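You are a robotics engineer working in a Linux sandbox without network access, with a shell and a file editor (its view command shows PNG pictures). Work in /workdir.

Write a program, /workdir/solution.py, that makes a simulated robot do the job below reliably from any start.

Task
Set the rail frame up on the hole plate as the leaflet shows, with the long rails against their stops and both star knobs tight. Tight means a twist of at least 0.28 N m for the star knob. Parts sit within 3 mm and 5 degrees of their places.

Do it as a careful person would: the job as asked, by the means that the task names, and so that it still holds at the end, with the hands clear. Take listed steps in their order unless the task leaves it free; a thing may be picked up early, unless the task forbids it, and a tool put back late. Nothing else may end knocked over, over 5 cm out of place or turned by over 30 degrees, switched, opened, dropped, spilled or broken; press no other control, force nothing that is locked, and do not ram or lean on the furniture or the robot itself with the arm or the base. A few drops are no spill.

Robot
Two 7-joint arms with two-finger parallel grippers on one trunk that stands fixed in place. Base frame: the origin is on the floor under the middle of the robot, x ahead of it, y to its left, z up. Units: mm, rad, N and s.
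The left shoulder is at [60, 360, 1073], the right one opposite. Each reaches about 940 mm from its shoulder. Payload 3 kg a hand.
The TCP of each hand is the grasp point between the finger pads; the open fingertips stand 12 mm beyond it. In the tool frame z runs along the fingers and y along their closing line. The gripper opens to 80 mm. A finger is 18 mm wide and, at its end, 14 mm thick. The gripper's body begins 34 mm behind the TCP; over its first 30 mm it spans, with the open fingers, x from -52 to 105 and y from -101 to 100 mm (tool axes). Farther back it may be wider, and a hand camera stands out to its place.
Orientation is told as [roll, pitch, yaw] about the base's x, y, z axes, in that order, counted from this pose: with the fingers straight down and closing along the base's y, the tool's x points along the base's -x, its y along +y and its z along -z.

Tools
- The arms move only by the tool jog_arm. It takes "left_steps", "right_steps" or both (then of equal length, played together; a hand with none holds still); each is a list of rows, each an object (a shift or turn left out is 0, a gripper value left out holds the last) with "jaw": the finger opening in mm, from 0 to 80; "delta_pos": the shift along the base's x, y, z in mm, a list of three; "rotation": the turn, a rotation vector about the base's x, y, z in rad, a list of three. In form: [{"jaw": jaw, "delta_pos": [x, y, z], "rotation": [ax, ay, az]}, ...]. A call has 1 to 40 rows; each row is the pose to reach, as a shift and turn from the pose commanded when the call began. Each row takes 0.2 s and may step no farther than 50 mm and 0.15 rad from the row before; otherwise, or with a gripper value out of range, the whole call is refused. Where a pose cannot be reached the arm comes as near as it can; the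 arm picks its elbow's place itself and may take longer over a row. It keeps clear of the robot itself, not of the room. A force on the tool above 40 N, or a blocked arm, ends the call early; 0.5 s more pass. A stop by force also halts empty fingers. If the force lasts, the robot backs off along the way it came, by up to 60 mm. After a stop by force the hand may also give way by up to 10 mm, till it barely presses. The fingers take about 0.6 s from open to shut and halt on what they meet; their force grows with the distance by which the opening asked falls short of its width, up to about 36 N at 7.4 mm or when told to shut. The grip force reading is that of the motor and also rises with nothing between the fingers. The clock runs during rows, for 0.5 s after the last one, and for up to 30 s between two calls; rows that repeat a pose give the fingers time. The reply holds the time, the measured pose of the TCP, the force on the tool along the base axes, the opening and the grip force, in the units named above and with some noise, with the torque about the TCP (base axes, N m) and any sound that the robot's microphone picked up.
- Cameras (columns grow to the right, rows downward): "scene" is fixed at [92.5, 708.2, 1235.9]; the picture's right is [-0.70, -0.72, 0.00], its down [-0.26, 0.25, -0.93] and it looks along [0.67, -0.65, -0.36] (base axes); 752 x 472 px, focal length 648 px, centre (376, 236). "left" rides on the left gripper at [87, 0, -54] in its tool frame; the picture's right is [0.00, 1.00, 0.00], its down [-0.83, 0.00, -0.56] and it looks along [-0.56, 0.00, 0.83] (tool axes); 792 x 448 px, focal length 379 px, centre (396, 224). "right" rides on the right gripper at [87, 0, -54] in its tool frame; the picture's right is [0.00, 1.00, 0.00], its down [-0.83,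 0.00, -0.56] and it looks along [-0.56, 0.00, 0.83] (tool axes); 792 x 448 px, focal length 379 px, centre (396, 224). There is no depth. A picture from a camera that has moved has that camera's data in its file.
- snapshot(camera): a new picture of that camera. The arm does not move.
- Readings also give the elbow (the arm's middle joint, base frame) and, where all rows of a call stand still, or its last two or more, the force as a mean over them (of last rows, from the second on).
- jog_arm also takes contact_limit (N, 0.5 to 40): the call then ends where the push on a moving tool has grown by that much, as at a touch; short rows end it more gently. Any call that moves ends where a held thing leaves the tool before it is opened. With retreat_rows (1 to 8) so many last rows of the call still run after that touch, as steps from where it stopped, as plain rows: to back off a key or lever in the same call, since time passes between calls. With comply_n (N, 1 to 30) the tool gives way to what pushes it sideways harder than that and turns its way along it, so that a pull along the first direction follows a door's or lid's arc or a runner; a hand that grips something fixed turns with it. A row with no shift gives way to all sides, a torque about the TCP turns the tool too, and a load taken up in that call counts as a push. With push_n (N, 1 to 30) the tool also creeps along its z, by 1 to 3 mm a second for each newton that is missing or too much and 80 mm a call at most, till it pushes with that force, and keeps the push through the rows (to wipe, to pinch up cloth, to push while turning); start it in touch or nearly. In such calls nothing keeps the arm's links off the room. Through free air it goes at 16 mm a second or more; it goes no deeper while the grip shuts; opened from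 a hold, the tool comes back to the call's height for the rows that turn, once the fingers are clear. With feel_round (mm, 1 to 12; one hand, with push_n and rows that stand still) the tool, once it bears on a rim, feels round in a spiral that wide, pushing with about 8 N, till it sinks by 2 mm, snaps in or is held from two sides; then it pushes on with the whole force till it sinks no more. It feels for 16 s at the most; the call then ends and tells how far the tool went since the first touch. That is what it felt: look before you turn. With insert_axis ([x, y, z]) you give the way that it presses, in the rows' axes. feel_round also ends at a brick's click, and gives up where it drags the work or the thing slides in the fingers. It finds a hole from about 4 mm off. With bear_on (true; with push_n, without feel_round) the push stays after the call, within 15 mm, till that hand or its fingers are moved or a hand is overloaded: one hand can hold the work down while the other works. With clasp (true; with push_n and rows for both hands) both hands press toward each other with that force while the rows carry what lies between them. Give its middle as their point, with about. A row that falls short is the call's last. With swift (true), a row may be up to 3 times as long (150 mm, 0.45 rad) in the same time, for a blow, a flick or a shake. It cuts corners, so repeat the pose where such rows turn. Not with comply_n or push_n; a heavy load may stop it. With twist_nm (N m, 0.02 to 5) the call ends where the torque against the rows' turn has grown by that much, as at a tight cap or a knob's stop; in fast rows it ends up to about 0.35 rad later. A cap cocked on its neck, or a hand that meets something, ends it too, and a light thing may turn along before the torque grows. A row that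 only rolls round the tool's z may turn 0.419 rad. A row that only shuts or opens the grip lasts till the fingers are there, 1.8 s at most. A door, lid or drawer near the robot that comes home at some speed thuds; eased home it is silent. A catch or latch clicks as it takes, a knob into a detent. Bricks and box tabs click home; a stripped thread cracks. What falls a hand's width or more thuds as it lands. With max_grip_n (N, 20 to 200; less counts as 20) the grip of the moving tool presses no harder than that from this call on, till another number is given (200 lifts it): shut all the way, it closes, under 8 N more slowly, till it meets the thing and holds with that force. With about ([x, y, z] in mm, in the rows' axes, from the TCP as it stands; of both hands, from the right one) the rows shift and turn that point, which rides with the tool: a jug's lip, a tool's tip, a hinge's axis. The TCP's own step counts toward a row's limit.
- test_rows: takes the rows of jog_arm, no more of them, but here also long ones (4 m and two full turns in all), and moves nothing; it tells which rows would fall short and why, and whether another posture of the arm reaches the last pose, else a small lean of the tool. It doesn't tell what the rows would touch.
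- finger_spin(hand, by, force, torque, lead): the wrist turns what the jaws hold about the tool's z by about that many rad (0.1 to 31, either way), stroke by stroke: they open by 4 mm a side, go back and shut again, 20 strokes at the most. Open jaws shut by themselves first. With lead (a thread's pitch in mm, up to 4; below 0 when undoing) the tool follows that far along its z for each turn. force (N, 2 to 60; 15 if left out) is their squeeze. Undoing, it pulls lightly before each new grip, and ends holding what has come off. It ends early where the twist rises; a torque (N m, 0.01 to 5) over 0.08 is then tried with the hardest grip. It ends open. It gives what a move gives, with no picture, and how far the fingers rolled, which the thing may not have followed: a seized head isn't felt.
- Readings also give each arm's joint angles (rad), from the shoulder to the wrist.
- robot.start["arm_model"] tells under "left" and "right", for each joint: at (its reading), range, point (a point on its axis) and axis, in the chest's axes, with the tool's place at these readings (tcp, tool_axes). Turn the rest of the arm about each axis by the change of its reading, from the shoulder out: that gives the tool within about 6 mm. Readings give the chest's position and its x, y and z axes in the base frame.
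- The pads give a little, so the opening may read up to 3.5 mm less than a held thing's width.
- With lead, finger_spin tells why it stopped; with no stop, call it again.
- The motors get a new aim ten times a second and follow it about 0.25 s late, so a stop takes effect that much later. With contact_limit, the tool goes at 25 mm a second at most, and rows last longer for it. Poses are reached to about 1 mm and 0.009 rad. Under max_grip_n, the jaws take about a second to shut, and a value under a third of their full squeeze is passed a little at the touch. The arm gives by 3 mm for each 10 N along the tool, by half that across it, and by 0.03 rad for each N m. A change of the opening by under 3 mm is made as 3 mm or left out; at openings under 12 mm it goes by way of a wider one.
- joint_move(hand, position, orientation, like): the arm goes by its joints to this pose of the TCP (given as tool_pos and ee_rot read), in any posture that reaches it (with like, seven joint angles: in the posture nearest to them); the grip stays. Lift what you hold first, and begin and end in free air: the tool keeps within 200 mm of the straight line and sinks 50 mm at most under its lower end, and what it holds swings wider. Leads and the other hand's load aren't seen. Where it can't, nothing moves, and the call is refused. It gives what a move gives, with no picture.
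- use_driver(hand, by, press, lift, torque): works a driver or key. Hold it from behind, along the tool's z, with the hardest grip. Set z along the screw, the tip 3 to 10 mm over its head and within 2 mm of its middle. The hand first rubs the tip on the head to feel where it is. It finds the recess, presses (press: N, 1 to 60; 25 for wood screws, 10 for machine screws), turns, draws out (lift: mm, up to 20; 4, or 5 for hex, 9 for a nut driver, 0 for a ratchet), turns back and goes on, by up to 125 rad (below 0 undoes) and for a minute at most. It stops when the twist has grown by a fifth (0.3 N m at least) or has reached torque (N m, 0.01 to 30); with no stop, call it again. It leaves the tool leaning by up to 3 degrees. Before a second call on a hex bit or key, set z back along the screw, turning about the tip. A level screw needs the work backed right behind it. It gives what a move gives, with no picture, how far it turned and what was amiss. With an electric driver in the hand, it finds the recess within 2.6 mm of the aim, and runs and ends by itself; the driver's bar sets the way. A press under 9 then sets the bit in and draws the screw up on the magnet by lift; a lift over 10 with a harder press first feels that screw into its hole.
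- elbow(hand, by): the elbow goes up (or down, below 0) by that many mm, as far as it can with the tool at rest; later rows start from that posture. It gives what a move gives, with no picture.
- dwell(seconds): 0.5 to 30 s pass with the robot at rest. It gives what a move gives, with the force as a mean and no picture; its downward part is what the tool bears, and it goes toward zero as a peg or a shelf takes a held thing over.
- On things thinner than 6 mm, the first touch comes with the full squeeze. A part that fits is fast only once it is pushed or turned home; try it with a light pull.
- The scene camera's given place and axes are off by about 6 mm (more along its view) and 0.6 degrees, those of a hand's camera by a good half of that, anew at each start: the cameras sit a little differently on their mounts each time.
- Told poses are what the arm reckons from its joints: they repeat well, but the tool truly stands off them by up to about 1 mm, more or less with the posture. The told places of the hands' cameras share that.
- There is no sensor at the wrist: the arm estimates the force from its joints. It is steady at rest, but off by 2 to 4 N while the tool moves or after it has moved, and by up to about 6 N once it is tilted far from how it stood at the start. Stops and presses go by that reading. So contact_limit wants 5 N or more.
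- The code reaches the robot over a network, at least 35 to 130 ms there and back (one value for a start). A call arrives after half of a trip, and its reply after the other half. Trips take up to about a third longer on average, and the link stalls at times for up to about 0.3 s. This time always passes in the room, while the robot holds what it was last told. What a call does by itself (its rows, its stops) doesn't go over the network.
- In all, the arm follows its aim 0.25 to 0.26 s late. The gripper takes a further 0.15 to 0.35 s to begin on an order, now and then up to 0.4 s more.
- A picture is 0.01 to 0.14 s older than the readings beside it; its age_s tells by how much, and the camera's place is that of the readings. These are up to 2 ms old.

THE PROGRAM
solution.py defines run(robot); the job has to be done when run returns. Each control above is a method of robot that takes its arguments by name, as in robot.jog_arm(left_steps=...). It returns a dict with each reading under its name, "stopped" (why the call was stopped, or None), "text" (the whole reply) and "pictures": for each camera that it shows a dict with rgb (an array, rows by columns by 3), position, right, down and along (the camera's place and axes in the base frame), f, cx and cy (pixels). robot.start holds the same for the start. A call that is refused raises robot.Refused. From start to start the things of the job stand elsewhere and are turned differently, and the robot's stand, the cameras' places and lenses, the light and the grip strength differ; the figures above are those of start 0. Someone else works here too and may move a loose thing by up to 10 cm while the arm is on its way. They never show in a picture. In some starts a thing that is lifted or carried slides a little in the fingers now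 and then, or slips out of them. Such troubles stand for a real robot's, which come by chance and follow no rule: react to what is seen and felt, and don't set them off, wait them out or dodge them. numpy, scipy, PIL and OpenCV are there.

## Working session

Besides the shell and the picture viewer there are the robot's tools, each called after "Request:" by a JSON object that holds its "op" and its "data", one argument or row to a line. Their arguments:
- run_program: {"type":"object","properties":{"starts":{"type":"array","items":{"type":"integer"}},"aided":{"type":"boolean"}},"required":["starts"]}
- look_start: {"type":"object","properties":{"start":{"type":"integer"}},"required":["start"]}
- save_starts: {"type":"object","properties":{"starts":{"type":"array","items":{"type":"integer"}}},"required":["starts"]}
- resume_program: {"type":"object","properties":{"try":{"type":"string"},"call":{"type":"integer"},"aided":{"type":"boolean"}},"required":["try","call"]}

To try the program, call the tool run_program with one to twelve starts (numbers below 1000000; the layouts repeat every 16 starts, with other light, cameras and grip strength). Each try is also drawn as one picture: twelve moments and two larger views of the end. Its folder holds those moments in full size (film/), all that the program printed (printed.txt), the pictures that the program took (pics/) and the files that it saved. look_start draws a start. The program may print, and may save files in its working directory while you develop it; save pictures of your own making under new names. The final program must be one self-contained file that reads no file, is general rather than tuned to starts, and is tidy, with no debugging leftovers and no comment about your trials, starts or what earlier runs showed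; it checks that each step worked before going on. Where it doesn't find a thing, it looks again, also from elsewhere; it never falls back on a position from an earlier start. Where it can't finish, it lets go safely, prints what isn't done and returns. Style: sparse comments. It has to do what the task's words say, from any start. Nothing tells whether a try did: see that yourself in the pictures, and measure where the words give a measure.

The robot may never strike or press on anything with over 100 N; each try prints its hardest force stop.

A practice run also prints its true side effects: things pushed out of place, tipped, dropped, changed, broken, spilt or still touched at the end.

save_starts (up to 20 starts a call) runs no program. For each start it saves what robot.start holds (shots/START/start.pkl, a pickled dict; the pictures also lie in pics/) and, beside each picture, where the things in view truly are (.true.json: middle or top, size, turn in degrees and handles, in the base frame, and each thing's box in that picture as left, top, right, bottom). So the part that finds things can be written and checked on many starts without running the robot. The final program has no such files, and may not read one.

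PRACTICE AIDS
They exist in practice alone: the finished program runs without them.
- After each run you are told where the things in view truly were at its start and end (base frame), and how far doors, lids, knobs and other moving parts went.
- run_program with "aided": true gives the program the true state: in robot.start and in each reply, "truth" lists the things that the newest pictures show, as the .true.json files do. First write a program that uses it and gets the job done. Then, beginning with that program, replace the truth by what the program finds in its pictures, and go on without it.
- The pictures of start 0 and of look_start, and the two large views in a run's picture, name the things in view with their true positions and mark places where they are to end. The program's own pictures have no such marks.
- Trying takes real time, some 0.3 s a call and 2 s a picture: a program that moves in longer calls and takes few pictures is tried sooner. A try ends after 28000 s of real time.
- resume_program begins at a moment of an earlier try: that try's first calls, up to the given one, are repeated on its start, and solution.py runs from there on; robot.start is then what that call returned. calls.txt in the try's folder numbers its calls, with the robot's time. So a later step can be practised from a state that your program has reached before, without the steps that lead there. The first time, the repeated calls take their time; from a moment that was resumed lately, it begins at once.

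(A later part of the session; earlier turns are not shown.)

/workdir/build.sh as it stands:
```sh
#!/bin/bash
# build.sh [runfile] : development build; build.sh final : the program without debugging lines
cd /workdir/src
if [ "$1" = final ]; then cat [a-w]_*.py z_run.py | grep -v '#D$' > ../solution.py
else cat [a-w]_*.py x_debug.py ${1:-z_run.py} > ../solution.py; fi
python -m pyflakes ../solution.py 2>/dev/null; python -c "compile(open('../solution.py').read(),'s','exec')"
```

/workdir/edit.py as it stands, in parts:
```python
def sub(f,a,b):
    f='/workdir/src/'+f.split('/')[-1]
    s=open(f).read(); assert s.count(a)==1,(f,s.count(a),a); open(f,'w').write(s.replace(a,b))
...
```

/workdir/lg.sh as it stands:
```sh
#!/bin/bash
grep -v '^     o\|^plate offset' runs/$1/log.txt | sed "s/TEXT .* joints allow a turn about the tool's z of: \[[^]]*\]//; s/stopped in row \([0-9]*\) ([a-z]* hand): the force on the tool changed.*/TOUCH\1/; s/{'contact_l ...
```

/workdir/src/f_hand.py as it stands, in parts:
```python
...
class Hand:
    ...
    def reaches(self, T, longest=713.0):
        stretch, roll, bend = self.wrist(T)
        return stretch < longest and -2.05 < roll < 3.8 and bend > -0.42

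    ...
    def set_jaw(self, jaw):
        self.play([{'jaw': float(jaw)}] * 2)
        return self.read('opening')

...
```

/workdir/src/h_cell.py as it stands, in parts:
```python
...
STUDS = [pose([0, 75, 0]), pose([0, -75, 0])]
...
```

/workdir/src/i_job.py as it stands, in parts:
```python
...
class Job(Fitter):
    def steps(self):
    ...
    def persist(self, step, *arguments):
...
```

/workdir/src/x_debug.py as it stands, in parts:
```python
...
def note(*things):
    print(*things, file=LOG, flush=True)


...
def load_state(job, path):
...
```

```bash
cd /workdir && sed -n '/STEP left clamp/,/SETBACK/p' runs/043_start358/log.txt | grep -v TEXT | grep -i "stopped\|^     o" | sed 's/  */ /g' | cut -c1-330 | head -20; grep -n "^STUD\|^BAR\|^WASHER\|^PIN " src/b_shapes.py; grep -n "def held_at" -A16 src/*.py | cut -c1-190
```

```text
 o028_grip_clamp
 612.5 r jog 9 {'contact_limit': 9.0} [-0. 75.52 65.63] F [1.0, 0.7, -0.5] jaw 24.9 37.0 J [-0.651, 0.873, -2.309] b 0.79 stopped in row 6 (right hand): the force on the tool changed by as much as was asked; the commanded pose now lies on the row's line, as far along as the tool got 
 613.7 r jog 7 {'contact_limit': 9.0} [ 0.1 75.12 64.23] F [0.9, 2.2, -1.5] jaw 24.9 36.8 J [-0.651, 0.869, -2.316] b 0.79 stopped in row 3 (right hand): the force on the tool changed by as much as was asked; the commanded pose now lies on the row's line, as far along as the tool got 
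 o029_grip_clamp
 621.4 r jog 9 {'contact_limit': 9.0} [-0.15 75.46 65.41] F [0.8, 1.5, -1.3] jaw 24.9 37.7 J [-0.648, 0.867, -2.314] b 0.79 stopped in row 6 (right hand): the force on the tool changed by as much as was asked; the commanded pose now lies on the row's line, as far along as the tool got 
 622.6 r jog 6 {'contact_limit': 9.0} [-0.25 75.46 65.41] F [0.4, 1.7, -1.6] jaw 24.9 36.9 J [-0.646, 0.867, -2.314] b 0.78 stopped in row 3 (right hand): the force on the tool changed by as much as was asked; the commanded pose now lies on the row's line, as far along as the tool got 
 o030_grip_clamp
 629.5 r jog 9 {'contact_limit': 9.0} [-1.18 75.3 65.61] F [2.3, 0.6, -2.3] jaw 24.9 37.4 J [-0.644, 0.862, -2.311] b 0.78 stopped in row 6 (right hand): the force on the tool changed by as much as was asked; the commanded pose now lies on the row's line, as far along as the tool got 
 630.7 r jog 7 {'contact_limit': 9.0} [-1.28 74.9 65.61] F [6.1, 1.4, -3.3] jaw 24.9 37.3 J [-0.646, 0.857, -2.309] b 0.78 stopped in row 4 (right hand): the force on the tool changed by as much as was asked; the commanded pose now lies on the row's line, as far along as the tool got 
 o031_grip_clamp
 636.0 r jog 7 {'contact_limit': 9.0} [ 0.38 75.31 78.98] F [-1.9, 1.6, -1.6] jaw 24.9 36.8 J [-0.632, 0.89, -2.32] b 0.81 stopped in row 7 (right hand): the force on the tool changed by as much as was asked; the commanded pose now lies on the row's line, as far along as the tool got 
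 639.1 r jog 10 {'contact_limit': 9.0} [ 0.18 75.21 65.78] F [2.3, -0.1, -1.0] jaw 24.9 37.1 J [-0.639, 0.853, -2.318] b 0.77 stopped in row 6 (right hand): the force on the tool changed by as much as was asked; the commanded pose now lies on the row's line, as far along as the tool got 
 640.3 r jog 7 {'contact_limit': 9.0} [ 0.18 75.21 65.78] F [2.9, 0.4, -1.2] jaw 24.9 36.9 J [-0.639, 0.853, -2.318] b 0.77 stopped in row 3 (right hand): the force on the tool changed by as much as was asked; the commanded pose now lies on the row's line, as far along as the tool got 
 o032_grip_clamp
 645.5 r jog 7 {'contact_limit': 9.0} [-2.7 75.31 80.49] F [0.7, 1.4, 0.8] jaw 24.9 36.7 J [-0.635, 0.864, -2.313] b 0.78 stopped in row 7 (right hand): the force on the tool changed by as much as was asked; the commanded pose now lies on the row's line, as far along as the tool got 
 647.1 r jog 4 {'contact_limit': 9.0} [-2.49 75.41 80.49] F [0.8, 1.6, 0.7] jaw 24.9 37.1 J [-0.637, 0.859, -2.309] b 0.78 stopped in row 4 (right hand): the force on the tool changed by as much as was asked; the commanded pose now lies on the row's line, as far along as the tool got 
 o033_grip_clamp
 652.8 r jog 7 {'contact_limit': 9.0} [ 2.51 75.48 80.51] F [1.4, 0.5, 0.2] jaw 24.9 37.0 J [-0.628, 0.88, -2.328] b 0.80 stopped in row 7 (right hand): the force on the tool changed by as much as was asked; the commanded pose now lies on the row's line, as far along as the tool got 
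 654.2 r jog 4 {'contact_limit': 9.0} [ 2.51 75.58 80.51] F [1.5, 0.4, 0.3] jaw 24.9 36.8 J [-0.628, 0.88, -2.328] b 0.80 stopped in row 4 (right hand): the force on the tool changed by as much as was asked; the commanded pose now lies on the row's line, as far along as the tool got 
122:PIN = Turned('stop pin', 'blue', SHANK + [(20, 12.5), (53, 12.5), (58, 10)], rims=(3, 4, 5, 1), rounded=53,
126:WASHER = Turned('washer', 'grey', [(0, 14.5), (0.5, 15), (7.3, 15), (8, 14.5)], rims=(1, 3), bores=[(0, 6), (8, 6)])
129:STUD = Turned('stud', 'grey', [(0, 5), (62, 5), (63, 4)], rims=(1, 2))
132:BAR = Block('clamp bar', 'orange', 160, 25, 12, hole=11)
src/e_fit.py:163:def held_at(picture, shape, expected):
src/e_fit.py-164-    """A held part's pose in the tool frame; it may have slid down or swung between the pads."""
src/e_fit.py-165-    guess, across = picture.tool @ expected, picture.tool[:3, 1]
src/e_fit.py-166-    frame = pose(picture.tool[:3, 3], turn(z=np.arctan2(-across[0], across[1])))
src/e_fit.py-167-    firm, slack = np.array([[0.8, 0.5, 0.8, 0.008, 0.012, 0.008], [0.8, 0.5, 3.0, 0.008, 0.05, 0.008]])
src/e_fit.py-168-    T, score = fit([picture], shape, guess, firm, frame, reach=2.5)
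src/e_fit.py-169-    first = score  #D
src/e_fit.py-170-    score += 0.03
src/e_fit.py-171-    for drop, swing in itertools.product((0, 3, 6, 10, -3), (0, -0.08, 0.08, -0.17, 0.17, -0.28, 0.28)):
src/e_fit.py-172-        other = moved_in(frame, pose(-drop * UP, turn(y=swing)), guess)
src/e_fit.py-173-        for reach in (3.0, 1.5):
src/e_fit.py-174-            other, merit = fit([picture], shape, other, slack, frame, reach)
src/e_fit.py-175-            if merit < score - 0.15:
src/e_fit.py-176-                break
src/e_fit.py-177-        merit -= 0.003 * abs(drop) + 0.1 * abs(swing)
src/e_fit.py-178-        if merit > score:
src/e_fit.py-179-            T, score = other, merit
```

```bash
cd /workdir && python - <<'E'
from edit import *
sub('f_hand.py','bend > -0.42','bend > -0.33')
E
./build.sh && python t_relay.py | grep -v "same" ; grep -h " b -0\.[2-9]" runs/043_*/log.txt | sed 's/  */ /g' | cut -c1-140 | head -20
```

```text
150 400 l tilt 0.80 spot [-182.  -10.] take [695.66   2.82   0.02] put [504.24   3.27  -0.6 ] 0s | l tilt 0.80 spot [-182.  -10.] take [695.66   2.82   0.02] put [525.45   1.74   0.04] 0s
150 400 l tilt 0.80 spot [-182.  -10.] take [695.78   3.52   0.03] put [504.24   3.27  -0.6 ] 0s | l tilt 0.80 spot [-182.  -10.] take [695.78   3.52   0.03] put [525.45   1.74   0.04] 0s
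150 460 l tilt 0.80 spot [-182.  -10.] take [698.86   3.38   0.03] put [504.24   3.27  -0.6 ] 0s | l tilt 0.80 spot [-182.  -10.] take [698.86   3.38   0.03] put [525.45   1.74   0.04] 0s
150 460 l tilt 0.80 spot [-182.  -10.] take [699.24   2.71   0.06] put [504.24   3.27  -0.6 ] 0s | l tilt 0.80 spot [-182.  -10.] take [699.24   2.71   0.06] put [525.45   1.74   0.04] 0s
170 400 l tilt 0.80 spot [-182.  -10.] take [712.87   3.8    0.22] put [500.44   3.27  -0.6 ] 0s | l tilt 0.80 spot [-182.  -10.] take [712.87   3.8    0.22] put [523.04   1.74   0.04] 0s
 975.2 l jog 31 [-184.38 -9.58 27.41] F [-1.6, 1.3, 3.1] jaw 40.8 37.9 J [-0.81, -0.476, -1.265] b -0.38 
 978.3 l jog 9 {'contact_limit': 7} [-183.46 -9.43 3.27] F [-2.0, 1.5, 6.6] jaw 40.8 37.7 J [-0.688, -0.517, -1.265] b -0.43 
 979.6 l jog 2 [-183.97 -10.03 1.37] F [-3.2, 3.0, 2.5] jaw 52.9 0.1 J [-0.682, -0.517, -1.264] b -0.43 
 981.2 l jog 5 [-183.87 -10.03 43.37] F [-3.0, 1.7, 2.3] jaw 52.9 0.1 J [-0.778, -0.489, -1.278] b -0.40 
 1067.1 l jog 29 [-183.88 -10.06 26.95] F [-1.4, -0.9, 1.5] jaw 40.8 35.5 J [-0.089, -0.382, -2.171] b -0.38 
 1070.3 l jog 9 {'contact_limit': 7} [-183.86 -8.64 2.32] F [-1.9, -2.0, 1.2] jaw 40.8 34.8 J [-0.073, -0.421, -2.149] b -0.42 
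 1071.7 l jog 2 [-183.86 -8.64 2.32] F [-1.9, -2.0, 1.7] jaw 52.8 0.1 J [-0.073, -0.421, -2.149] b -0.42 
 1073.3 l jog 5 [-184.36 -9.15 44.12] F [-1.6, -1.4, 0.9] jaw 52.8 0.1 J [-0.12, -0.382, -2.169] b -0.38 
```

```bash
cd /workdir && grep -n "STATE 1[789]" runs/043_start361/log.txt; awk '$2>1040 && $2<1050' runs/043_start361/calls.txt; cat > src/y_k.py <<'F'


def run(robot):
    job = Job(robot)
    load_state(job, '/workdir/runs/043_start361/state_18.pkl')
    name, *step = job.steps()[19]
    note('STEP', name)
    job.spin = lambda hand: hand.set_jaw(62)
    job.persist(job.start_knob, STUDS[1])
    print('done')
F
./build.sh y_k.py
```

```text
515:STATE 17 800.1
570:STATE 18 1046.3
640:STATE 19 1306.0
454 1040.2 s jog_arm
455 1040.3 s snapshot
456 1042.6 s jog_arm
457 1043.6 s jog_arm
458 1045.2 s jog_arm
459 1046.3 s dwell
460 1047.5 s jog_arm
```

Request:
{"op": "resume_program", "data": {
  "try": "043_start361",
  "call": 459
}}

```text
start 361: the program ran to its end; ended at 1115 s after 29 calls; force stops 0; side effects: none; picture: runs/044_start361/film.png
truly, at the start (base frame, mm): stop pin middle [658.0, 269.0, 775.0], turned -86.0 degrees; stop pin middle [661.0, 219.0, 775.0], turned -86.0 degrees; stop pin middle [708.0, 272.0, 775.0], turned -86.0 degrees; stop pin middle [711.0, 222.0, 775.0], turned -86.0 degrees; stop pin middle [758.0, 275.0, 775.0], turned -86.0 degrees; stop pin middle [761.0, 225.0, 775.0], turned -86.0 degrees; earth post middle [811.0, 228.0, 778.0], turned -86.0 degrees; long frame rail middle [580.0, 167.0, 755.0], turned -95.0 degrees; short frame rail middle [722.0, -289.0, 755.0], turned 0.0 degrees; clamp bar middle [846.0, -400.0, 756.0], turned 4.0 degrees; thrust washer middle [712.0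, -411.0, 754.0], turned -86.0 degrees; long frame rail middle [594.0, -186.0, 755.0], turned -83.0 degrees; short frame rail middle [855.0, -276.0, 755.0], turned -20.0 degrees; clamp bar middle [851.0, -455.0, 756.0], turned 4.0 degrees; thrust washer middle [716.0, -465.0, 754.0], turned -86.0 degrees; star knob middle [708.0, 406.0, 757.0], turned -114.0 degrees
truly, at the end (base frame, mm): stop pin middle [880.0, 105.0, 777.0], turned -145.0 degrees; stop pin middle [679.0, -145.0, 777.0], turned -101.0 degrees; stop pin middle [680.0, 105.0, 777.0], turned -143.0 degrees; stop pin middle [830.0, 155.0, 777.0], turned -85.0 degrees; stop pin middle [730.0, 155.0, 777.0], turned -135.0 degrees; stop pin middle [880.0, -145.0, 777.0], turned -124.0 degrees; earth post middle [780.0, -195.0, 780.0], turned -117.0 degrees; long frame rail middle [712.0, -20.0, 783.0], turned -90.0 degrees; short frame rail middle [780.0, 54.0, 783.0], turned 0.0 degrees; clamp bar middle [780.0, 55.0, 804.0], turned 0.0 degrees; thrust washer middle [780.0, 55.0, 814.0], turned 30.0 degrees; long frame rail middle [848.0, -19.0, 783.0], turned -90.0 degrees; short frame rail middle [780.0, -95.0, 783.0], turned 0.0 degrees; clamp bar middle [780.0, -95.0, 804.0], turned 0.0 degrees; thrust washer middle [779.0, -95.0, 814.0], turned -65.0 degrees; star knob middle [780.0, 55.0, 835.0], turned 177.0 degrees
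done
```

```bash
cd /workdir; ./lg.sh 044_start361 200 | head -32
```

```text
STEP right star knob
 1047.5 l jog 2 [ -0.45 74.63 135.36] F [-0.1, -0.3, -0.8] jaw 61.5 0.1 J [-0.164, 1.171, -0.942] b 1.16 
 1053.7 l jog 28 [153.6 357.96 43.76] F [-1.5, -1.4, 1.5] jaw 52.5 0.2 J [-0.742, 0.115, -2.882] b 0.04 
refind star knob [155.56 357.31 -28.2 ] [ 0.12 0.18 -0.12] 0.65 True
 1055.7 l jog 4 c14 [153.62 358.07 21.7 ] F [-1.3, -1.0, 1.1] jaw 52.5 0.1 J [-0.742, 0.099, -2.913] b 0.03 
 1057.2 l jog 5 c9.0 [153.42 356.77 2.2 ] F [-1.7, -1.0, 1.7] jaw 52.5 0.1 J [-0.73, 0.12, -2.951] b 0.05 
 1059.2 l jog 2 [153.62 357.27 2.4 ] F [-1.6, -1.1, 1.7] jaw 40.8 35.1 J [-0.73, 0.12, -2.953] b 0.05 
 1060.8 l jog 5 [152.92 357.47 29. ] F [-1.0, -1.1, 0.9] jaw 40.8 35.4 J [-0.744, 0.115, -2.909] b 0.04 
 1067.2 l jog 29 [-184.19 -10.7 27.7 ] F [-1.4, 0.0, 0.8] jaw 40.6 35.0 J [-0.199, 0.066, -1.621] b 0.06 
grip star knob [-0.72 -0.06 0.57] [ 0.45 -3.46 -0.66] 0.71 0.74
 1070.4 l jog 9 c7 [-183.35 -10.84 2.3 ] F [-1.3, -1.2, 2.8] jaw 40.8 34.4 J [-0.188, 0.038, -1.585] b 0.03 
 1071.8 l jog 2 [-183.55 -10.64 1.4 ] F [-1.9, -1.2, 1.2] jaw 52.8 0.0 J [-0.188, 0.038, -1.583] b 0.03 
 1073.4 l jog 5 [-183.75 -10.04 44.1 ] F [-1.9, -0.8, 0.5] jaw 52.8 0.1 J [-0.225, 0.07, -1.618] b 0.06 
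refind star knob [-181.36 -10.2 -28.04] [ 0.64 -0.2 -0.04] 0.62 True
 1082.3 l jog 40 [-279.05 367.58 228.11] F [0.8, -0.5, -1.1] jaw 52.8 0.1 J [0.929, 1.468, 0.258] b 1.02 
 1085.6 l jog 13 [-309.85 490.05 259.51] F [-0.2, -0.4, -0.7] jaw 52.8 0.0 J [1.066, 1.454, 1.169] b 0.87 
 1094.2 r jog 40 [-193.82 -60.12 147.45] F [0.6, -1.4, 0.1] jaw 52.9 0.0 J [-0.016, 0.749, -2.089] b 0.75 
 1096.8 r jog 10 [-181.3 -10.4 43.05] F [-0.5, -1.0, 0.2] jaw 52.9 0.0 J [-0.093, 0.623, -2.529] b 0.62 
refind star knob [-182.02 -10.87 -27.87] [-0.66 -0.67 0.16] 0.64 True
 1098.7 r jog 4 c14 [-181.85 -11.02 21.03] F [0.1, -1.6, 0.5] jaw 52.9 0.0 J [-0.094, 0.59, -2.531] b 0.59 
 1100.3 r jog 5 c9.0 [-182.55 -10.52 1.23] F [0.9, -0.3, 0.2] jaw 52.9 0.1 J [-0.11, 0.559, -2.517] b 0.55 
 1102.2 r jog 2 [-182.55 -10.62 1.23] F [0.5, -0.2, 0.7] jaw 40.0 34.4 J [-0.108, 0.559, -2.512] b 0.55 
 1103.8 r jog 5 [-182.15 -10.42 27.93] F [1.0, -0.7, -0.1] jaw 40.0 34.8 J [-0.084, 0.599, -2.527] b 0.59 
 1107.6 r jog 16 [ 0.35 -75.74 103.83] F [-0.2, 0.5, -0.2] jaw 40.0 35.1 J [-0.089, 1.061, -2.972] b 1.06 
grip star knob [-0.04 0.23 0.47] [ -0.49 -18.97 2.86] 0.6 0.64
 1109.6 r jog 2 c14 [ -1.31 -75.11 95.14] F [0.6, -1.6, -0.8] jaw 40.0 35.1 J [-0.096, 1.011, -2.965] b 1.00 
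 1110.6 r jog 2 c14 [ -0.42 -74.31 94.14] F [0.7, -1.3, -0.5] jaw 40.0 35.0 J [-0.096, 1.012, -2.965] b 1.01 
 1111.6 r jog 2 c14 [ -0.51 -75.41 94.84] F [1.4, -1.0, -0.7] jaw 40.0 35.2 J [-0.089, 1.005, -2.972] b 1.00 
 1114.0 r jog 12 c6 [ -0.82 -74.91 87.94] F [0.8, -1.7, 1.0] jaw 40.0 34.9 J [-0.098, 1.004, -2.965] b 1.00 TOUCH9
knob touch [ -0.25 -75.09 59.31]
knob base [ -0.25 -75.09 59.31]
 1115.4 r jog 2 [ -0.82 -74.91 88.04] F [0.8, -1.8, 1.0] jaw 62.1 0.0 J [-0.098, 1.004, -2.965] b 1.00 
```

```bash
cd /workdir && ./build.sh final && python lint.py; cp solution.py final_v9.py; rm -rf src_v9; cp -r src src_v9; diff final_v8.py solution.py; grep -n "open(\|pickle\|truth\|#D\|note(\|overlay" solution.py
```

```text
arg unused flanks eye
801c801
<         """How far the wrist is from the shoulder at a pose, and about how far its last joint is turned."""
---
>         """How far the wrist is from the shoulder at a pose, and about how far it is rolled and bent, elbow up."""
805c805,806
<         stretch = np.hypot(np.linalg.norm(radial) - 88, out @ z)
---
>         aside = np.linalg.norm(radial) - 88
>         stretch = np.hypot(aside, out @ z)
807c808,809
<         return stretch, 0.85 + wrap(roll - 0.85)
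---
>         forearm = 0.212 + np.arccos(min(1.0, (stretch ** 2 + 393 ** 2 - 327 ** 2) / (2 * 393 * stretch)))
>         return stretch, 0.85 + wrap(roll - 0.85), np.arctan2(aside, out @ z) - forearm
810,811c812,813
<         stretch, roll = self.wrist(T)
<         return stretch < longest and -2.05 < roll < 3.8
---
>         stretch, roll, bend = self.wrist(T)
>         return stretch < longest and -2.05 < roll < 3.8 and bend > -0.33
1012c1014
<     stretch, roll = hand.wrist(tool)
---
>     stretch, roll, _ = hand.wrist(tool)
1573c1575,1577
<             hand.feel_to(self.aimed(hand, spot), step=3.5, force=7)
---
>             if hand.feel_to(self.aimed(hand, spot), step=3.5, force=7) > 3 and not hand.reply['stopped']:
>                 self.felt = np.vstack([self.felt, apply(spot, part.shape.height / 2 * UP)])
>                 raise Setback(f'the arm does not reach down to where the {part.shape.name} is to be set')
1842:    def lower_and_open(self, hand):
```

Request:
{"op": "run_program", "data": {
  "starts": [368,369,370,371,372,373,374,375,376,377,378,379]
}}

```text
start 368: the program ran to its end; ended at 1226 s after 451 calls; force stops 0; side effects: none; picture: runs/045_start368/film.png
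truly, at the start (base frame, mm): stop pin middle [709.0, 314.0, 775.0], turned -92.0 degrees; stop pin middle [708.0, 264.0, 775.0], turned -92.0 degrees; stop pin middle [759.0, 312.0, 775.0], turned -92.0 degrees; stop pin middle [758.0, 262.0, 775.0], turned -92.0 degrees; stop pin middle [809.0, 310.0, 775.0], turned -92.0 degrees; stop pin middle [808.0, 260.0, 775.0], turned -92.0 degrees; earth post middle [858.0, 259.0, 778.0], turned -92.0 degrees; long frame rail middle [575.0, 163.0, 755.0], turned -91.0 degrees; short frame rail middle [697.0, -326.0, 755.0], turned 2.0 degrees; clamp bar middle [806.0, -411.0, 756.0], turned -7.0 degrees; thrust washer middle [672.0, -394.0, 754.0], turned -97.0 degrees; long frame rail middle [594.0, -245.0, 755.0], turned -86.0 degrees; short frame rail middle [830.0, -296.0, 755.0], turned 20.0 degrees; clamp bar middle [799.0, -466.0, 756.0], turned -7.0 degrees; thrust washer middle [665.0, -449.0, 754.0], turned -97.0 degrees; star knob middle [743.0, 386.0, 757.0], turned -96.0 degrees
truly, at the end (base frame, mm): stop pin middle [680.0, -145.0, 777.0], turned -133.0 degrees; stop pin middle [880.0, 105.0, 777.0], turned -113.0 degrees; stop pin middle [830.0, 155.0, 777.0], turned -101.0 degrees; stop pin middle [680.0, 105.0, 777.0], turned -113.0 degrees; stop pin middle [880.0, -145.0, 777.0], turned -139.0 degrees; stop pin middle [730.0, 155.0, 777.0], turned -102.0 degrees; long frame rail middle [712.0, -19.0, 783.0], turned -90.0 degrees; short frame rail middle [780.0, 54.0, 783.0], turned 0.0 degrees; clamp bar middle [780.0, -95.0, 804.0], turned 0.0 degrees; thrust washer middle [780.0, -96.0, 814.0], turned -76.0 degrees; long frame rail middle [848.0, -19.0, 783.0], turned 90.0 degrees; short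 frame rail middle [780.0, -95.0, 783.0], turned 0.0 degrees; clamp bar middle [780.0, 54.0, 804.0], turned 0.0 degrees; star knob middle [780.0, 55.0, 835.0], turned 174.0 degrees; star knob middle [780.0, -95.0, 835.0], turned -160.0 degrees; bar rest middle [763.0, -434.0, 748.0], turned -97.0 degrees
The rail frame is set up, and both star knobs are tight.

start 369: the program ran to its end; ended at 1341 s after 505 calls; force stops 0; side effects: none; picture: runs/045_start369/film.png
truly, at the start (base frame, mm): stop pin middle [726.0, 282.0, 775.0], turned -84.0 degrees; stop pin middle [732.0, 233.0, 775.0], turned -84.0 degrees; stop pin middle [776.0, 288.0, 775.0], turned -84.0 degrees; stop pin middle [781.0, 238.0, 775.0], turned -84.0 degrees; stop pin middle [826.0, 293.0, 775.0], turned -84.0 degrees; stop pin middle [831.0, 243.0, 775.0], turned -84.0 degrees; earth post middle [881.0, 249.0, 778.0], turned -84.0 degrees; long frame rail middle [622.0, 153.0, 755.0], turned -89.0 degrees; short frame rail middle [676.0, -299.0, 755.0], turned -2.0 degrees; clamp bar middle [810.0, -372.0, 756.0], turned 3.0 degrees; thrust washer middle [675.0, -379.0, 754.0], turned -87.0 degrees; long frame rail middle [584.0, -207.0, 755.0], turned -93.0 degrees; short frame rail middle [853.0, -250.0, 755.0], turned -13.0 degrees; clamp bar middle [813.0, -427.0, 756.0], turned 3.0 degrees; thrust washer middle [678.0, -434.0, 754.0], turned -87.0 degrees; star knob middle [611.0, 371.0, 757.0], turned -54.0 degrees
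truly, at the end (base frame, mm): stop pin middle [880.0, 105.0, 777.0], turned -93.0 degrees; stop pin middle [679.0, -145.0, 777.0], turned -101.0 degrees; stop pin middle [680.0, 104.0, 777.0], turned -105.0 degrees; stop pin middle [830.0, 155.0, 777.0], turned -94.0 degrees; stop pin middle [730.0, 155.0, 777.0], turned -76.0 degrees; stop pin middle [880.0, -145.0, 777.0], turned -124.0 degrees; long frame rail middle [712.0, -19.0, 783.0], turned -90.0 degrees; short frame rail middle [781.0, 55.0, 783.0], turned 0.0 degrees; clamp bar middle [781.0, 54.0, 804.0], turned 0.0 degrees; long frame rail middle [848.0, -19.0, 783.0], turned 90.0 degrees; short frame rail middle [781.0, -95.0, 783.0], turned 0.0 degrees; clamp bar middle [780.0, -95.0, 804.0], turned 0.0 degrees; thrust washer middle [780.0, -95.0, 814.0], turned -66.0 degrees; star knob middle [780.0, 55.0, 835.0], turned -136.0 degrees; star knob middle [780.0, -95.0, 835.0], turned -161.0 degrees; bar rest middle [771.0, -402.0, 748.0], turned -87.0 degrees
The rail frame is set up, and both star knobs are tight.

start 370: the program ran to its end; ended at 1254 s after 478 calls; force stops 0; side effects: none; picture: runs/045_start370/film.png
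truly, at the start (base frame, mm): stop pin middle [710.0, 299.0, 775.0], turned -80.0 degrees; stop pin middle [718.0, 249.0, 775.0], turned -80.0 degrees; stop pin middle [759.0, 307.0, 775.0], turned -80.0 degrees; stop pin middle [767.0, 258.0, 775.0], turned -80.0 degrees; stop pin middle [808.0, 315.0, 775.0], turned -80.0 degrees; stop pin middle [817.0, 266.0, 775.0], turned -80.0 degrees; earth post middle [866.0, 274.0, 778.0], turned -80.0 degrees; long frame rail middle [592.0, 179.0, 755.0], turned -94.0 degrees; short frame rail middle [700.0, -264.0, 755.0], turned 8.0 degrees; clamp bar middle [863.0, -393.0, 756.0], turned 2.0 degrees; thrust washer middle [728.0, -398.0, 754.0], turned -88.0 degrees; long frame rail middle [610.0, -197.0, 755.0], turned -89.0 degrees; short frame rail middle [820.0, -331.0, 755.0], turned 1.0 degrees; clamp bar middle [865.0, -448.0, 756.0], turned 2.0 degrees; thrust washer middle [730.0, -453.0, 754.0], turned -88.0 degrees; star knob middle [743.0, 390.0, 757.0], turned -88.0 degrees
truly, at the end (base frame, mm): stop pin middle [880.0, 104.0, 777.0], turned -92.0 degrees; stop pin middle [680.0, -145.0, 777.0], turned -110.0 degrees; stop pin middle [680.0, 105.0, 777.0], turned -91.0 degrees; stop pin middle [830.0, 155.0, 777.0], turned -90.0 degrees; stop pin middle [730.0, 155.0, 777.0], turned -83.0 degrees; stop pin middle [880.0, -145.0, 777.0], turned -124.0 degrees; earth post middle [780.0, -195.0, 780.0], turned -129.0 degrees; long frame rail middle [712.0, -19.0, 783.0], turned -90.0 degrees; short frame rail middle [780.0, 55.0, 783.0], turned 0.0 degrees; clamp bar middle [780.0, 55.0, 804.0], turned 0.0 degrees; thrust washer middle [780.0, 55.0, 814.0], turned -77.0 degrees; long frame rail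 middle [848.0, -20.0, 783.0], turned 90.0 degrees; short frame rail middle [780.0, -95.0, 783.0], turned 0.0 degrees; clamp bar middle [780.0, -95.0, 804.0], turned 0.0 degrees; thrust washer middle [780.0, -95.0, 814.0], turned -67.0 degrees; star knob middle [780.0, 55.0, 835.0], turned -162.0 degrees
Setback: the star knob has slid in the fingers.
The rail frame is set up, and both star knobs are tight.

start 371: the program ran to its end; ended at 1241 s after 473 calls; force stops 0; side effects: none; picture: runs/045_start371/film.png
truly, at the start (base frame, mm): stop pin middle [717.0, 270.0, 775.0], turned -74.0 degrees; stop pin middle [731.0, 222.0, 775.0], turned -74.0 degrees; stop pin middle [765.0, 283.0, 775.0], turned -74.0 degrees; stop pin middle [779.0, 235.0, 775.0], turned -74.0 degrees; stop pin middle [813.0, 297.0, 775.0], turned -74.0 degrees; stop pin middle [827.0, 249.0, 775.0], turned -74.0 degrees; earth post middle [875.0, 263.0, 778.0], turned -74.0 degrees; long frame rail middle [586.0, 195.0, 755.0], turned -93.0 degrees; short frame rail middle [686.0, -298.0, 755.0], turned -19.0 degrees; clamp bar middle [846.0, -402.0, 756.0], turned 4.0 degrees; thrust washer middle [712.0, -411.0, 754.0], turned -86.0 degrees; long frame rail middle [592.0, -220.0, 755.0], turned -91.0 degrees; short frame rail middle [827.0, -315.0, 755.0], turned -9.0 degrees; clamp bar middle [850.0, -457.0, 756.0], turned 4.0 degrees; thrust washer middle [715.0, -466.0, 754.0], turned -86.0 degrees; star knob middle [705.0, 394.0, 757.0], turned -100.0 degrees
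truly, at the end (base frame, mm): stop pin middle [880.0, 105.0, 777.0], turned -66.0 degrees; stop pin middle [680.0, -145.0, 777.0], turned -92.0 degrees; stop pin middle [680.0, 105.0, 777.0], turned -63.0 degrees; stop pin middle [830.0, 155.0, 777.0], turned -82.0 degrees; stop pin middle [730.0, 155.0, 777.0], turned -56.0 degrees; stop pin middle [880.0, -145.0, 777.0], turned -123.0 degrees; earth post middle [780.0, -195.0, 780.0], turned -122.0 degrees; long frame rail middle [712.0, -19.0, 783.0], turned -90.0 degrees; short frame rail middle [780.0, 55.0, 783.0], turned -1.0 degrees; clamp bar middle [781.0, 55.0, 804.0], turned 0.0 degrees; thrust washer middle [780.0, 55.0, 814.0], turned -47.0 degrees; long frame rail middle [848.0, -19.0, 783.0], turned 90.0 degrees; short frame rail middle [780.0, -95.0, 783.0], turned 0.0 degrees; clamp bar middle [780.0, -95.0, 804.0], turned 0.0 degrees; thrust washer middle [780.0, -95.0, 814.0], turned -66.0 degrees; star knob middle [780.0, 55.0, 835.0], turned 172.0 degrees
Setback: the short rail slipped out of the fingers.
The rail frame is set up, and both star knobs are tight.

start 372: the program ran to its end; ended at 1300 s after 484 calls; force stops 0; side effects: none; picture: runs/045_start372/film.png
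truly, at the start (base frame, mm): stop pin middle [780.0, 313.0, 775.0], turned -112.0 degrees; stop pin middle [761.0, 267.0, 775.0], turned -112.0 degrees; stop pin middle [826.0, 294.0, 775.0], turned -112.0 degrees; stop pin middle [808.0, 248.0, 775.0], turned -112.0 degrees; stop pin middle [873.0, 275.0, 775.0], turned -112.0 degrees; stop pin middle [854.0, 229.0, 775.0], turned -112.0 degrees; earth post middle [900.0, 210.0, 778.0], turned -112.0 degrees; long frame rail middle [591.0, 196.0, 755.0], turned -83.0 degrees; short frame rail middle [700.0, -248.0, 755.0], turned 0.0 degrees; clamp bar middle [834.0, -421.0, 756.0], turned -26.0 degrees; thrust washer middle [713.0, -361.0, 754.0], turned -116.0 degrees; long frame rail middle [611.0, -183.0, 755.0], turned -90.0 degrees; short frame rail middle [843.0, -259.0, 755.0], turned 23.0 degrees; clamp bar middle [810.0, -470.0, 756.0], turned -26.0 degrees; thrust washer middle [689.0, -410.0, 754.0], turned -116.0 degrees; star knob middle [681.0, 343.0, 757.0], turned -112.0 degrees
truly, at the end (base frame, mm): stop pin middle [680.0, -146.0, 777.0], turned -145.0 degrees; stop pin middle [880.0, 105.0, 777.0], turned -143.0 degrees; stop pin middle [830.0, 155.0, 777.0], turned -122.0 degrees; stop pin middle [680.0, 104.0, 777.0], turned -144.0 degrees; stop pin middle [880.0, -145.0, 777.0], turned -146.0 degrees; stop pin middle [730.0, 155.0, 777.0], turned -133.0 degrees; earth post middle [780.0, -196.0, 780.0], turned -142.0 degrees; long frame rail middle [712.0, -20.0, 783.0], turned -90.0 degrees; short frame rail middle [780.0, 55.0, 783.0], turned 0.0 degrees; clamp bar middle [780.0, -95.0, 804.0], turned 0.0 degrees; thrust washer middle [780.0, -95.0, 814.0], turned -105.0 degrees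; long frame rail middle [848.0, -19.0, 783.0], turned -90.0 degrees; short frame rail middle [780.0, -95.0, 783.0], turned 0.0 degrees; clamp bar middle [781.0, 55.0, 804.0], turned 0.0 degrees; star knob middle [780.0, 55.0, 835.0], turned -177.0 degrees; star knob middle [780.0, -95.0, 835.0], turned -126.0 degrees
The rail frame is set up, and both star knobs are tight.

start 373: the program ran to its end; ended at 1250 s after 463 calls; force stops 0; side effects: none; picture: runs/045_start373/film.png
truly, at the start (base frame, mm): stop pin middle [722.0, 290.0, 775.0], turned -76.0 degrees; stop pin middle [734.0, 241.0, 775.0], turned -76.0 degrees; stop pin middle [771.0, 302.0, 775.0], turned -76.0 degrees; stop pin middle [783.0, 253.0, 775.0], turned -76.0 degrees; stop pin middle [820.0, 314.0, 775.0], turned -76.0 degrees; stop pin middle [831.0, 265.0, 775.0], turned -76.0 degrees; earth post middle [880.0, 277.0, 778.0], turned -76.0 degrees; long frame rail middle [633.0, 203.0, 755.0], turned -95.0 degrees; short frame rail middle [688.0, -263.0, 755.0], turned 9.0 degrees; clamp bar middle [799.0, -404.0, 756.0], turned -13.0 degrees; thrust washer middle [668.0, -373.0, 754.0], turned -103.0 degrees; long frame rail middle [584.0, -139.0, 755.0], turned -85.0 degrees; short frame rail middle [838.0, -302.0, 755.0], turned -2.0 degrees; clamp bar middle [786.0, -457.0, 756.0], turned -13.0 degrees; thrust washer middle [655.0, -426.0, 754.0], turned -103.0 degrees; star knob middle [678.0, 412.0, 757.0], turned -123.0 degrees
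truly, at the end (base frame, mm): stop pin middle [880.0, 105.0, 777.0], turned -144.0 degrees; stop pin middle [680.0, -146.0, 777.0], turned -105.0 degrees; stop pin middle [680.0, 105.0, 777.0], turned -145.0 degrees; stop pin middle [830.0, 155.0, 777.0], turned -84.0 degrees; stop pin middle [730.0, 155.0, 777.0], turned -132.0 degrees; stop pin middle [880.0, -145.0, 777.0], turned -110.0 degrees; earth post middle [780.0, -195.0, 780.0], turned -124.0 degrees; long frame rail middle [712.0, -20.0, 783.0], turned -90.0 degrees; short frame rail middle [780.0, 55.0, 783.0], turned 0.0 degrees; clamp bar middle [781.0, -95.0, 804.0], turned 0.0 degrees; thrust washer middle [780.0, -95.0, 814.0], turned -82.0 degrees; long frame rail middle [848.0, -19.0, 783.0], turned 90.0 degrees; short frame rail middle [780.0, -95.0, 783.0], turned 0.0 degrees; clamp bar middle [779.0, 55.0, 804.0], turned 0.0 degrees; thrust washer middle [780.0, 54.0, 814.0], turned -73.0 degrees; star knob middle [780.0, 55.0, 835.0], turned 153.0 degrees
The rail frame is set up, and both star knobs are tight.

start 374: the program ran to its end; ended at 1188 s after 453 calls; force stops 0; side effects: none; picture: runs/045_start374/film.png
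truly, at the start (base frame, mm): stop pin middle [735.0, 298.0, 775.0], turned -106.0 degrees; stop pin middle [722.0, 250.0, 775.0], turned -106.0 degrees; stop pin middle [783.0, 285.0, 775.0], turned -106.0 degrees; stop pin middle [770.0, 236.0, 775.0], turned -106.0 degrees; stop pin middle [831.0, 271.0, 775.0], turned -106.0 degrees; stop pin middle [818.0, 223.0, 775.0], turned -106.0 degrees; earth post middle [866.0, 210.0, 778.0], turned -106.0 degrees; long frame rail middle [604.0, 155.0, 755.0], turned -88.0 degrees; short frame rail middle [681.0, -282.0, 755.0], turned 23.0 degrees; clamp bar middle [832.0, -427.0, 756.0], turned -23.0 degrees; thrust washer middle [708.0, -373.0, 754.0], turned -113.0 degrees; long frame rail middle [577.0, -215.0, 755.0], turned -92.0 degrees; short frame rail middle [843.0, -297.0, 755.0], turned 3.0 degrees; clamp bar middle [811.0, -477.0, 756.0], turned -23.0 degrees; thrust washer middle [686.0, -424.0, 754.0], turned -113.0 degrees; star knob middle [611.0, 375.0, 757.0], turned -110.0 degrees
truly, at the end (base frame, mm): stop pin middle [680.0, -146.0, 777.0], turned -136.0 degrees; stop pin middle [880.0, 105.0, 777.0], turned -145.0 degrees; stop pin middle [830.0, 155.0, 777.0], turned -115.0 degrees; stop pin middle [680.0, 105.0, 777.0], turned -146.0 degrees; stop pin middle [880.0, -145.0, 777.0], turned -147.0 degrees; stop pin middle [730.0, 155.0, 777.0], turned -135.0 degrees; earth post middle [780.0, -195.0, 780.0], turned -153.0 degrees; long frame rail middle [712.0, -20.0, 783.0], turned -90.0 degrees; short frame rail middle [780.0, 55.0, 783.0], turned 0.0 degrees; clamp bar middle [780.0, -95.0, 804.0], turned 0.0 degrees; thrust washer middle [780.0, -95.0, 814.0], turned -92.0 degrees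; long frame rail middle [848.0, -20.0, 783.0], turned 90.0 degrees; short frame rail middle [780.0, -95.0, 783.0], turned 0.0 degrees; clamp bar middle [780.0, 55.0, 804.0], turned 0.0 degrees; thrust washer middle [780.0, 55.0, 814.0], turned -83.0 degrees; star knob middle [780.0, 55.0, 835.0], turned -174.0 degrees
The rail frame is set up, and both star knobs are tight.

start 375: the program ran to its end; ended at 1187 s after 453 calls; force stops 0; side effects: none; picture: runs/045_start375/film.png
truly, at the start (base frame, mm): stop pin middle [672.0, 284.0, 775.0], turned -77.0 degrees; stop pin middle [683.0, 236.0, 775.0], turned -77.0 degrees; stop pin middle [721.0, 296.0, 775.0], turned -77.0 degrees; stop pin middle [732.0, 247.0, 775.0], turned -77.0 degrees; stop pin middle [769.0, 307.0, 775.0], turned -77.0 degrees; stop pin middle [781.0, 258.0, 775.0], turned -77.0 degrees; earth post middle [829.0, 270.0, 778.0], turned -77.0 degrees; long frame rail middle [584.0, 215.0, 755.0], turned -92.0 degrees; short frame rail middle [717.0, -285.0, 755.0], turned -6.0 degrees; clamp bar middle [878.0, -371.0, 756.0], turned -4.0 degrees; thrust washer middle [744.0, -361.0, 754.0], turned -94.0 degrees; long frame rail middle [579.0, -175.0, 755.0], turned -91.0 degrees; short frame rail middle [836.0, -267.0, 755.0], turned 25.0 degrees; clamp bar middle [874.0, -425.0, 756.0], turned -4.0 degrees; thrust washer middle [740.0, -416.0, 754.0], turned -94.0 degrees; star knob middle [704.0, 403.0, 757.0], turned -92.0 degrees
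truly, at the end (base frame, mm): stop pin middle [880.0, 104.0, 777.0], turned -88.0 degrees; stop pin middle [680.0, -146.0, 777.0], turned -100.0 degrees; stop pin middle [680.0, 105.0, 777.0], turned -145.0 degrees; stop pin middle [830.0, 155.0, 777.0], turned -85.0 degrees; stop pin middle [730.0, 155.0, 777.0], turned -134.0 degrees; stop pin middle [880.0, -145.0, 777.0], turned -124.0 degrees; earth post middle [780.0, -195.0, 780.0], turned -125.0 degrees; long frame rail middle [712.0, -20.0, 783.0], turned -90.0 degrees; short frame rail middle [780.0, 54.0, 783.0], turned 0.0 degrees; clamp bar middle [780.0, -96.0, 804.0], turned 0.0 degrees; thrust washer middle [780.0, -96.0, 814.0], turned -73.0 degrees; long frame rail middle [848.0, -19.0, 783.0], turned -90.0 degrees; short frame rail middle [780.0, -95.0, 783.0], turned 0.0 degrees; clamp bar middle [781.0, 55.0, 804.0], turned 0.0 degrees; thrust washer middle [780.0, 55.0, 814.0], turned -55.0 degrees; star knob middle [780.0, 55.0, 835.0], turned -148.0 degrees
The rail frame is set up, and both star knobs are tight.

start 376: the program ran to its end; ended at 1357 s after 501 calls; force stops 0; side effects: none; picture: runs/045_start376/film.png
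truly, at the start (base frame, mm): stop pin middle [659.0, 309.0, 775.0], turned -90.0 degrees; stop pin middle [659.0, 259.0, 775.0], turned -90.0 degrees; stop pin middle [709.0, 309.0, 775.0], turned -90.0 degrees; stop pin middle [709.0, 259.0, 775.0], turned -90.0 degrees; stop pin middle [759.0, 308.0, 775.0], turned -90.0 degrees; stop pin middle [759.0, 258.0, 775.0], turned -90.0 degrees; earth post middle [809.0, 258.0, 778.0], turned -90.0 degrees; long frame rail middle [583.0, 199.0, 755.0], turned -93.0 degrees; short frame rail middle [698.0, -275.0, 755.0], turned 3.0 degrees; clamp bar middle [878.0, -385.0, 756.0], turned 24.0 degrees; thrust washer middle [755.0, -440.0, 754.0], turned -66.0 degrees; long frame rail middle [583.0, -200.0, 755.0], turned -92.0 degrees; short frame rail middle [839.0, -292.0, 755.0], turned -11.0 degrees; clamp bar middle [901.0, -435.0, 756.0], turned 24.0 degrees; thrust washer middle [777.0, -490.0, 754.0], turned -66.0 degrees; star knob middle [706.0, 395.0, 757.0], turned -115.0 degrees
truly, at the end (base frame, mm): stop pin middle [680.0, -145.0, 777.0], turned -123.0 degrees; stop pin middle [880.0, 105.0, 777.0], turned -111.0 degrees; stop pin middle [830.0, 155.0, 777.0], turned -100.0 degrees; stop pin middle [680.0, 105.0, 777.0], turned -110.0 degrees; stop pin middle [880.0, -145.0, 777.0], turned -123.0 degrees; stop pin middle [730.0, 155.0, 777.0], turned -101.0 degrees; long frame rail middle [712.0, -19.0, 783.0], turned -90.0 degrees; short frame rail middle [780.0, 55.0, 783.0], turned 0.0 degrees; clamp bar middle [780.0, 55.0, 804.0], turned 0.0 degrees; long frame rail middle [848.0, -19.0, 783.0], turned 90.0 degrees; short frame rail middle [780.0, -95.0, 783.0], turned 0.0 degrees; clamp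 bar middle [781.0, -95.0, 804.0], turned 0.0 degrees; thrust washer middle [780.0, -95.0, 814.0], turned -37.0 degrees; star knob middle [780.0, 55.0, 835.0], turned 173.0 degrees; star knob middle [780.0, -95.0, 835.0], turned 173.0 degrees; pin block middle [734.0, 283.0, 753.0], turned -90.0 degrees
Setback: the arm does not reach down to where the short rail is to be set.
The rail frame is set up, and both star knobs are tight.

start 377: the program ran to its end; ended at 1340 s after 499 calls; force stops 0; side effects: none; picture: runs/045_start377/film.png
truly, at the start (base frame, mm): stop pin middle [658.0, 269.0, 775.0], turned -86.0 degrees; stop pin middle [661.0, 219.0, 775.0], turned -86.0 degrees; stop pin middle [708.0, 272.0, 775.0], turned -86.0 degrees; stop pin middle [711.0, 222.0, 775.0], turned -86.0 degrees; stop pin middle [758.0, 275.0, 775.0], turned -86.0 degrees; stop pin middle [761.0, 225.0, 775.0], turned -86.0 degrees; earth post middle [811.0, 228.0, 778.0], turned -86.0 degrees; long frame rail middle [580.0, 167.0, 755.0], turned -95.0 degrees; short frame rail middle [722.0, -289.0, 755.0], turned 0.0 degrees; clamp bar middle [846.0, -400.0, 756.0], turned 4.0 degrees; thrust washer middle [712.0, -411.0, 754.0], turned -86.0 degrees; long frame rail middle [594.0, -186.0, 755.0], turned -83.0 degrees; short frame rail middle [855.0, -276.0, 755.0], turned -20.0 degrees; clamp bar middle [851.0, -455.0, 756.0], turned 4.0 degrees; thrust washer middle [716.0, -465.0, 754.0], turned -86.0 degrees; star knob middle [708.0, 406.0, 757.0], turned -114.0 degrees
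truly, at the end (base frame, mm): stop pin middle [880.0, 105.0, 777.0], turned -145.0 degrees; stop pin middle [679.0, -145.0, 777.0], turned -101.0 degrees; stop pin middle [680.0, 105.0, 777.0], turned -144.0 degrees; stop pin middle [830.0, 155.0, 777.0], turned -85.0 degrees; stop pin middle [730.0, 155.0, 777.0], turned -135.0 degrees; stop pin middle [880.0, -145.0, 777.0], turned -124.0 degrees; earth post middle [780.0, -195.0, 780.0], turned -135.0 degrees; long frame rail middle [712.0, -20.0, 783.0], turned -90.0 degrees; short frame rail middle [780.0, 54.0, 783.0], turned 0.0 degrees; clamp bar middle [780.0, 55.0, 804.0], turned 0.0 degrees; thrust washer middle [780.0, 54.0, 814.0], turned -47.0 degrees; long frame rail middle [848.0, -19.0, 783.0], turned -90.0 degrees; short frame rail middle [780.0, -95.0, 783.0], turned 0.0 degrees; clamp bar middle [780.0, -95.0, 804.0], turned 0.0 degrees; thrust washer middle [780.0, -96.0, 814.0], turned -66.0 degrees; star knob middle [780.0, 55.0, 835.0], turned 97.0 degrees
Setback: the short rail slipped out of the fingers.
Setback: the star knob slipped out of the fingers.
The rail frame is set up, and both star knobs are tight.

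start 378: the program ran to its end; ended at 1293 s after 484 calls; force stops 0; side effects: none; picture: runs/045_start378/film.png
truly, at the start (base frame, mm): stop pin middle [738.0, 317.0, 775.0], turned -109.0 degrees; stop pin middle [721.0, 269.0, 775.0], turned -109.0 degrees; stop pin middle [785.0, 300.0, 775.0], turned -109.0 degrees; stop pin middle [768.0, 253.0, 775.0], turned -109.0 degrees; stop pin middle [832.0, 284.0, 775.0], turned -109.0 degrees; stop pin middle [816.0, 237.0, 775.0], turned -109.0 degrees; earth post middle [863.0, 220.0, 778.0], turned -109.0 degrees; long frame rail middle [577.0, 203.0, 755.0], turned -89.0 degrees; short frame rail middle [700.0, -276.0, 755.0], turned -6.0 degrees; clamp bar middle [822.0, -394.0, 756.0], turned -11.0 degrees; thrust washer middle [689.0, -368.0, 754.0], turned -101.0 degrees; long frame rail middle [594.0, -209.0, 755.0], turned -96.0 degrees; short frame rail middle [821.0, -278.0, 755.0], turned 5.0 degrees; clamp bar middle [811.0, -448.0, 756.0], turned -11.0 degrees; thrust washer middle [679.0, -422.0, 754.0], turned -101.0 degrees; star knob middle [729.0, 436.0, 757.0], turned -60.0 degrees
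truly, at the end (base frame, mm): stop pin middle [680.0, -145.0, 777.0], turned -140.0 degrees; stop pin middle [880.0, 104.0, 777.0], turned -139.0 degrees; stop pin middle [830.0, 155.0, 777.0], turned -118.0 degrees; stop pin middle [680.0, 105.0, 777.0], turned -135.0 degrees; stop pin middle [880.0, -145.0, 777.0], turned -146.0 degrees; stop pin middle [730.0, 155.0, 777.0], turned -129.0 degrees; earth post middle [780.0, -195.0, 780.0], turned -158.0 degrees; long frame rail middle [712.0, -19.0, 783.0], turned -90.0 degrees; short frame rail middle [779.0, 55.0, 783.0], turned 0.0 degrees; clamp bar middle [780.0, -95.0, 804.0], turned 0.0 degrees; thrust washer middle [780.0, -95.0, 814.0], turned -80.0 degrees; long frame rail middle [848.0, -19.0, 783.0], turned 90.0 degrees; short frame rail middle [780.0, -95.0, 783.0], turned 0.0 degrees; clamp bar middle [780.0, 55.0, 804.0], turned 0.0 degrees; thrust washer middle [780.0, 55.0, 814.0], turned -71.0 degrees; star knob middle [780.0, 55.0, 835.0], turned -129.0 degrees
Setback: the arm does not reach down to where the short rail is to be set.
The rail frame is set up, and both star knobs are tight.

start 379: the program ran to its end; ended at 1262 s after 467 calls; force stops 0; side effects: none; picture: runs/045_start379/film.png
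truly, at the start (base frame, mm): stop pin middle [702.0, 307.0, 775.0], turned -97.0 degrees; stop pin middle [695.0, 258.0, 775.0], turned -97.0 degrees; stop pin middle [751.0, 301.0, 775.0], turned -97.0 degrees; stop pin middle [745.0, 252.0, 775.0], turned -97.0 degrees; stop pin middle [801.0, 295.0, 775.0], turned -97.0 degrees; stop pin middle [795.0, 245.0, 775.0], turned -97.0 degrees; earth post middle [844.0, 239.0, 778.0], turned -97.0 degrees; long frame rail middle [604.0, 229.0, 755.0], turned -86.0 degrees; short frame rail middle [706.0, -289.0, 755.0], turned 3.0 degrees; clamp bar middle [847.0, -412.0, 756.0], turned -10.0 degrees; thrust washer middle [714.0, -388.0, 754.0], turned -100.0 degrees; long frame rail middle [592.0, -192.0, 755.0], turned -82.0 degrees; short frame rail middle [906.0, -267.0, 755.0], turned 4.0 degrees; clamp bar middle [837.0, -466.0, 756.0], turned -10.0 degrees; thrust washer middle [704.0, -442.0, 754.0], turned -100.0 degrees; star knob middle [702.0, 424.0, 757.0], turned -80.0 degrees
truly, at the end (base frame, mm): stop pin middle [680.0, -145.0, 777.0], turned -126.0 degrees; stop pin middle [880.0, 105.0, 777.0], turned -136.0 degrees; stop pin middle [830.0, 155.0, 777.0], turned -105.0 degrees; stop pin middle [680.0, 105.0, 777.0], turned -136.0 degrees; stop pin middle [880.0, -145.0, 777.0], turned -133.0 degrees; stop pin middle [730.0, 155.0, 777.0], turned -125.0 degrees; long frame rail middle [712.0, -19.0, 783.0], turned -90.0 degrees; short frame rail middle [780.0, 54.0, 783.0], turned 0.0 degrees; clamp bar middle [780.0, -95.0, 804.0], turned 0.0 degrees; thrust washer middle [780.0, -95.0, 814.0], turned -77.0 degrees; long frame rail middle [848.0, -19.0, 783.0], turned -90.0 degrees;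 short frame rail middle [780.0, -95.0, 783.0], turned 0.0 degrees; clamp bar middle [780.0, 55.0, 804.0], turned 0.0 degrees; thrust washer middle [780.0, 54.0, 814.0], turned -78.0 degrees; star knob middle [780.0, 55.0, 835.0], turned -158.0 degrees; star knob middle [780.0, -95.0, 835.0], turned -132.0 degrees
The rail frame is set up, and both star knobs are tight.
```

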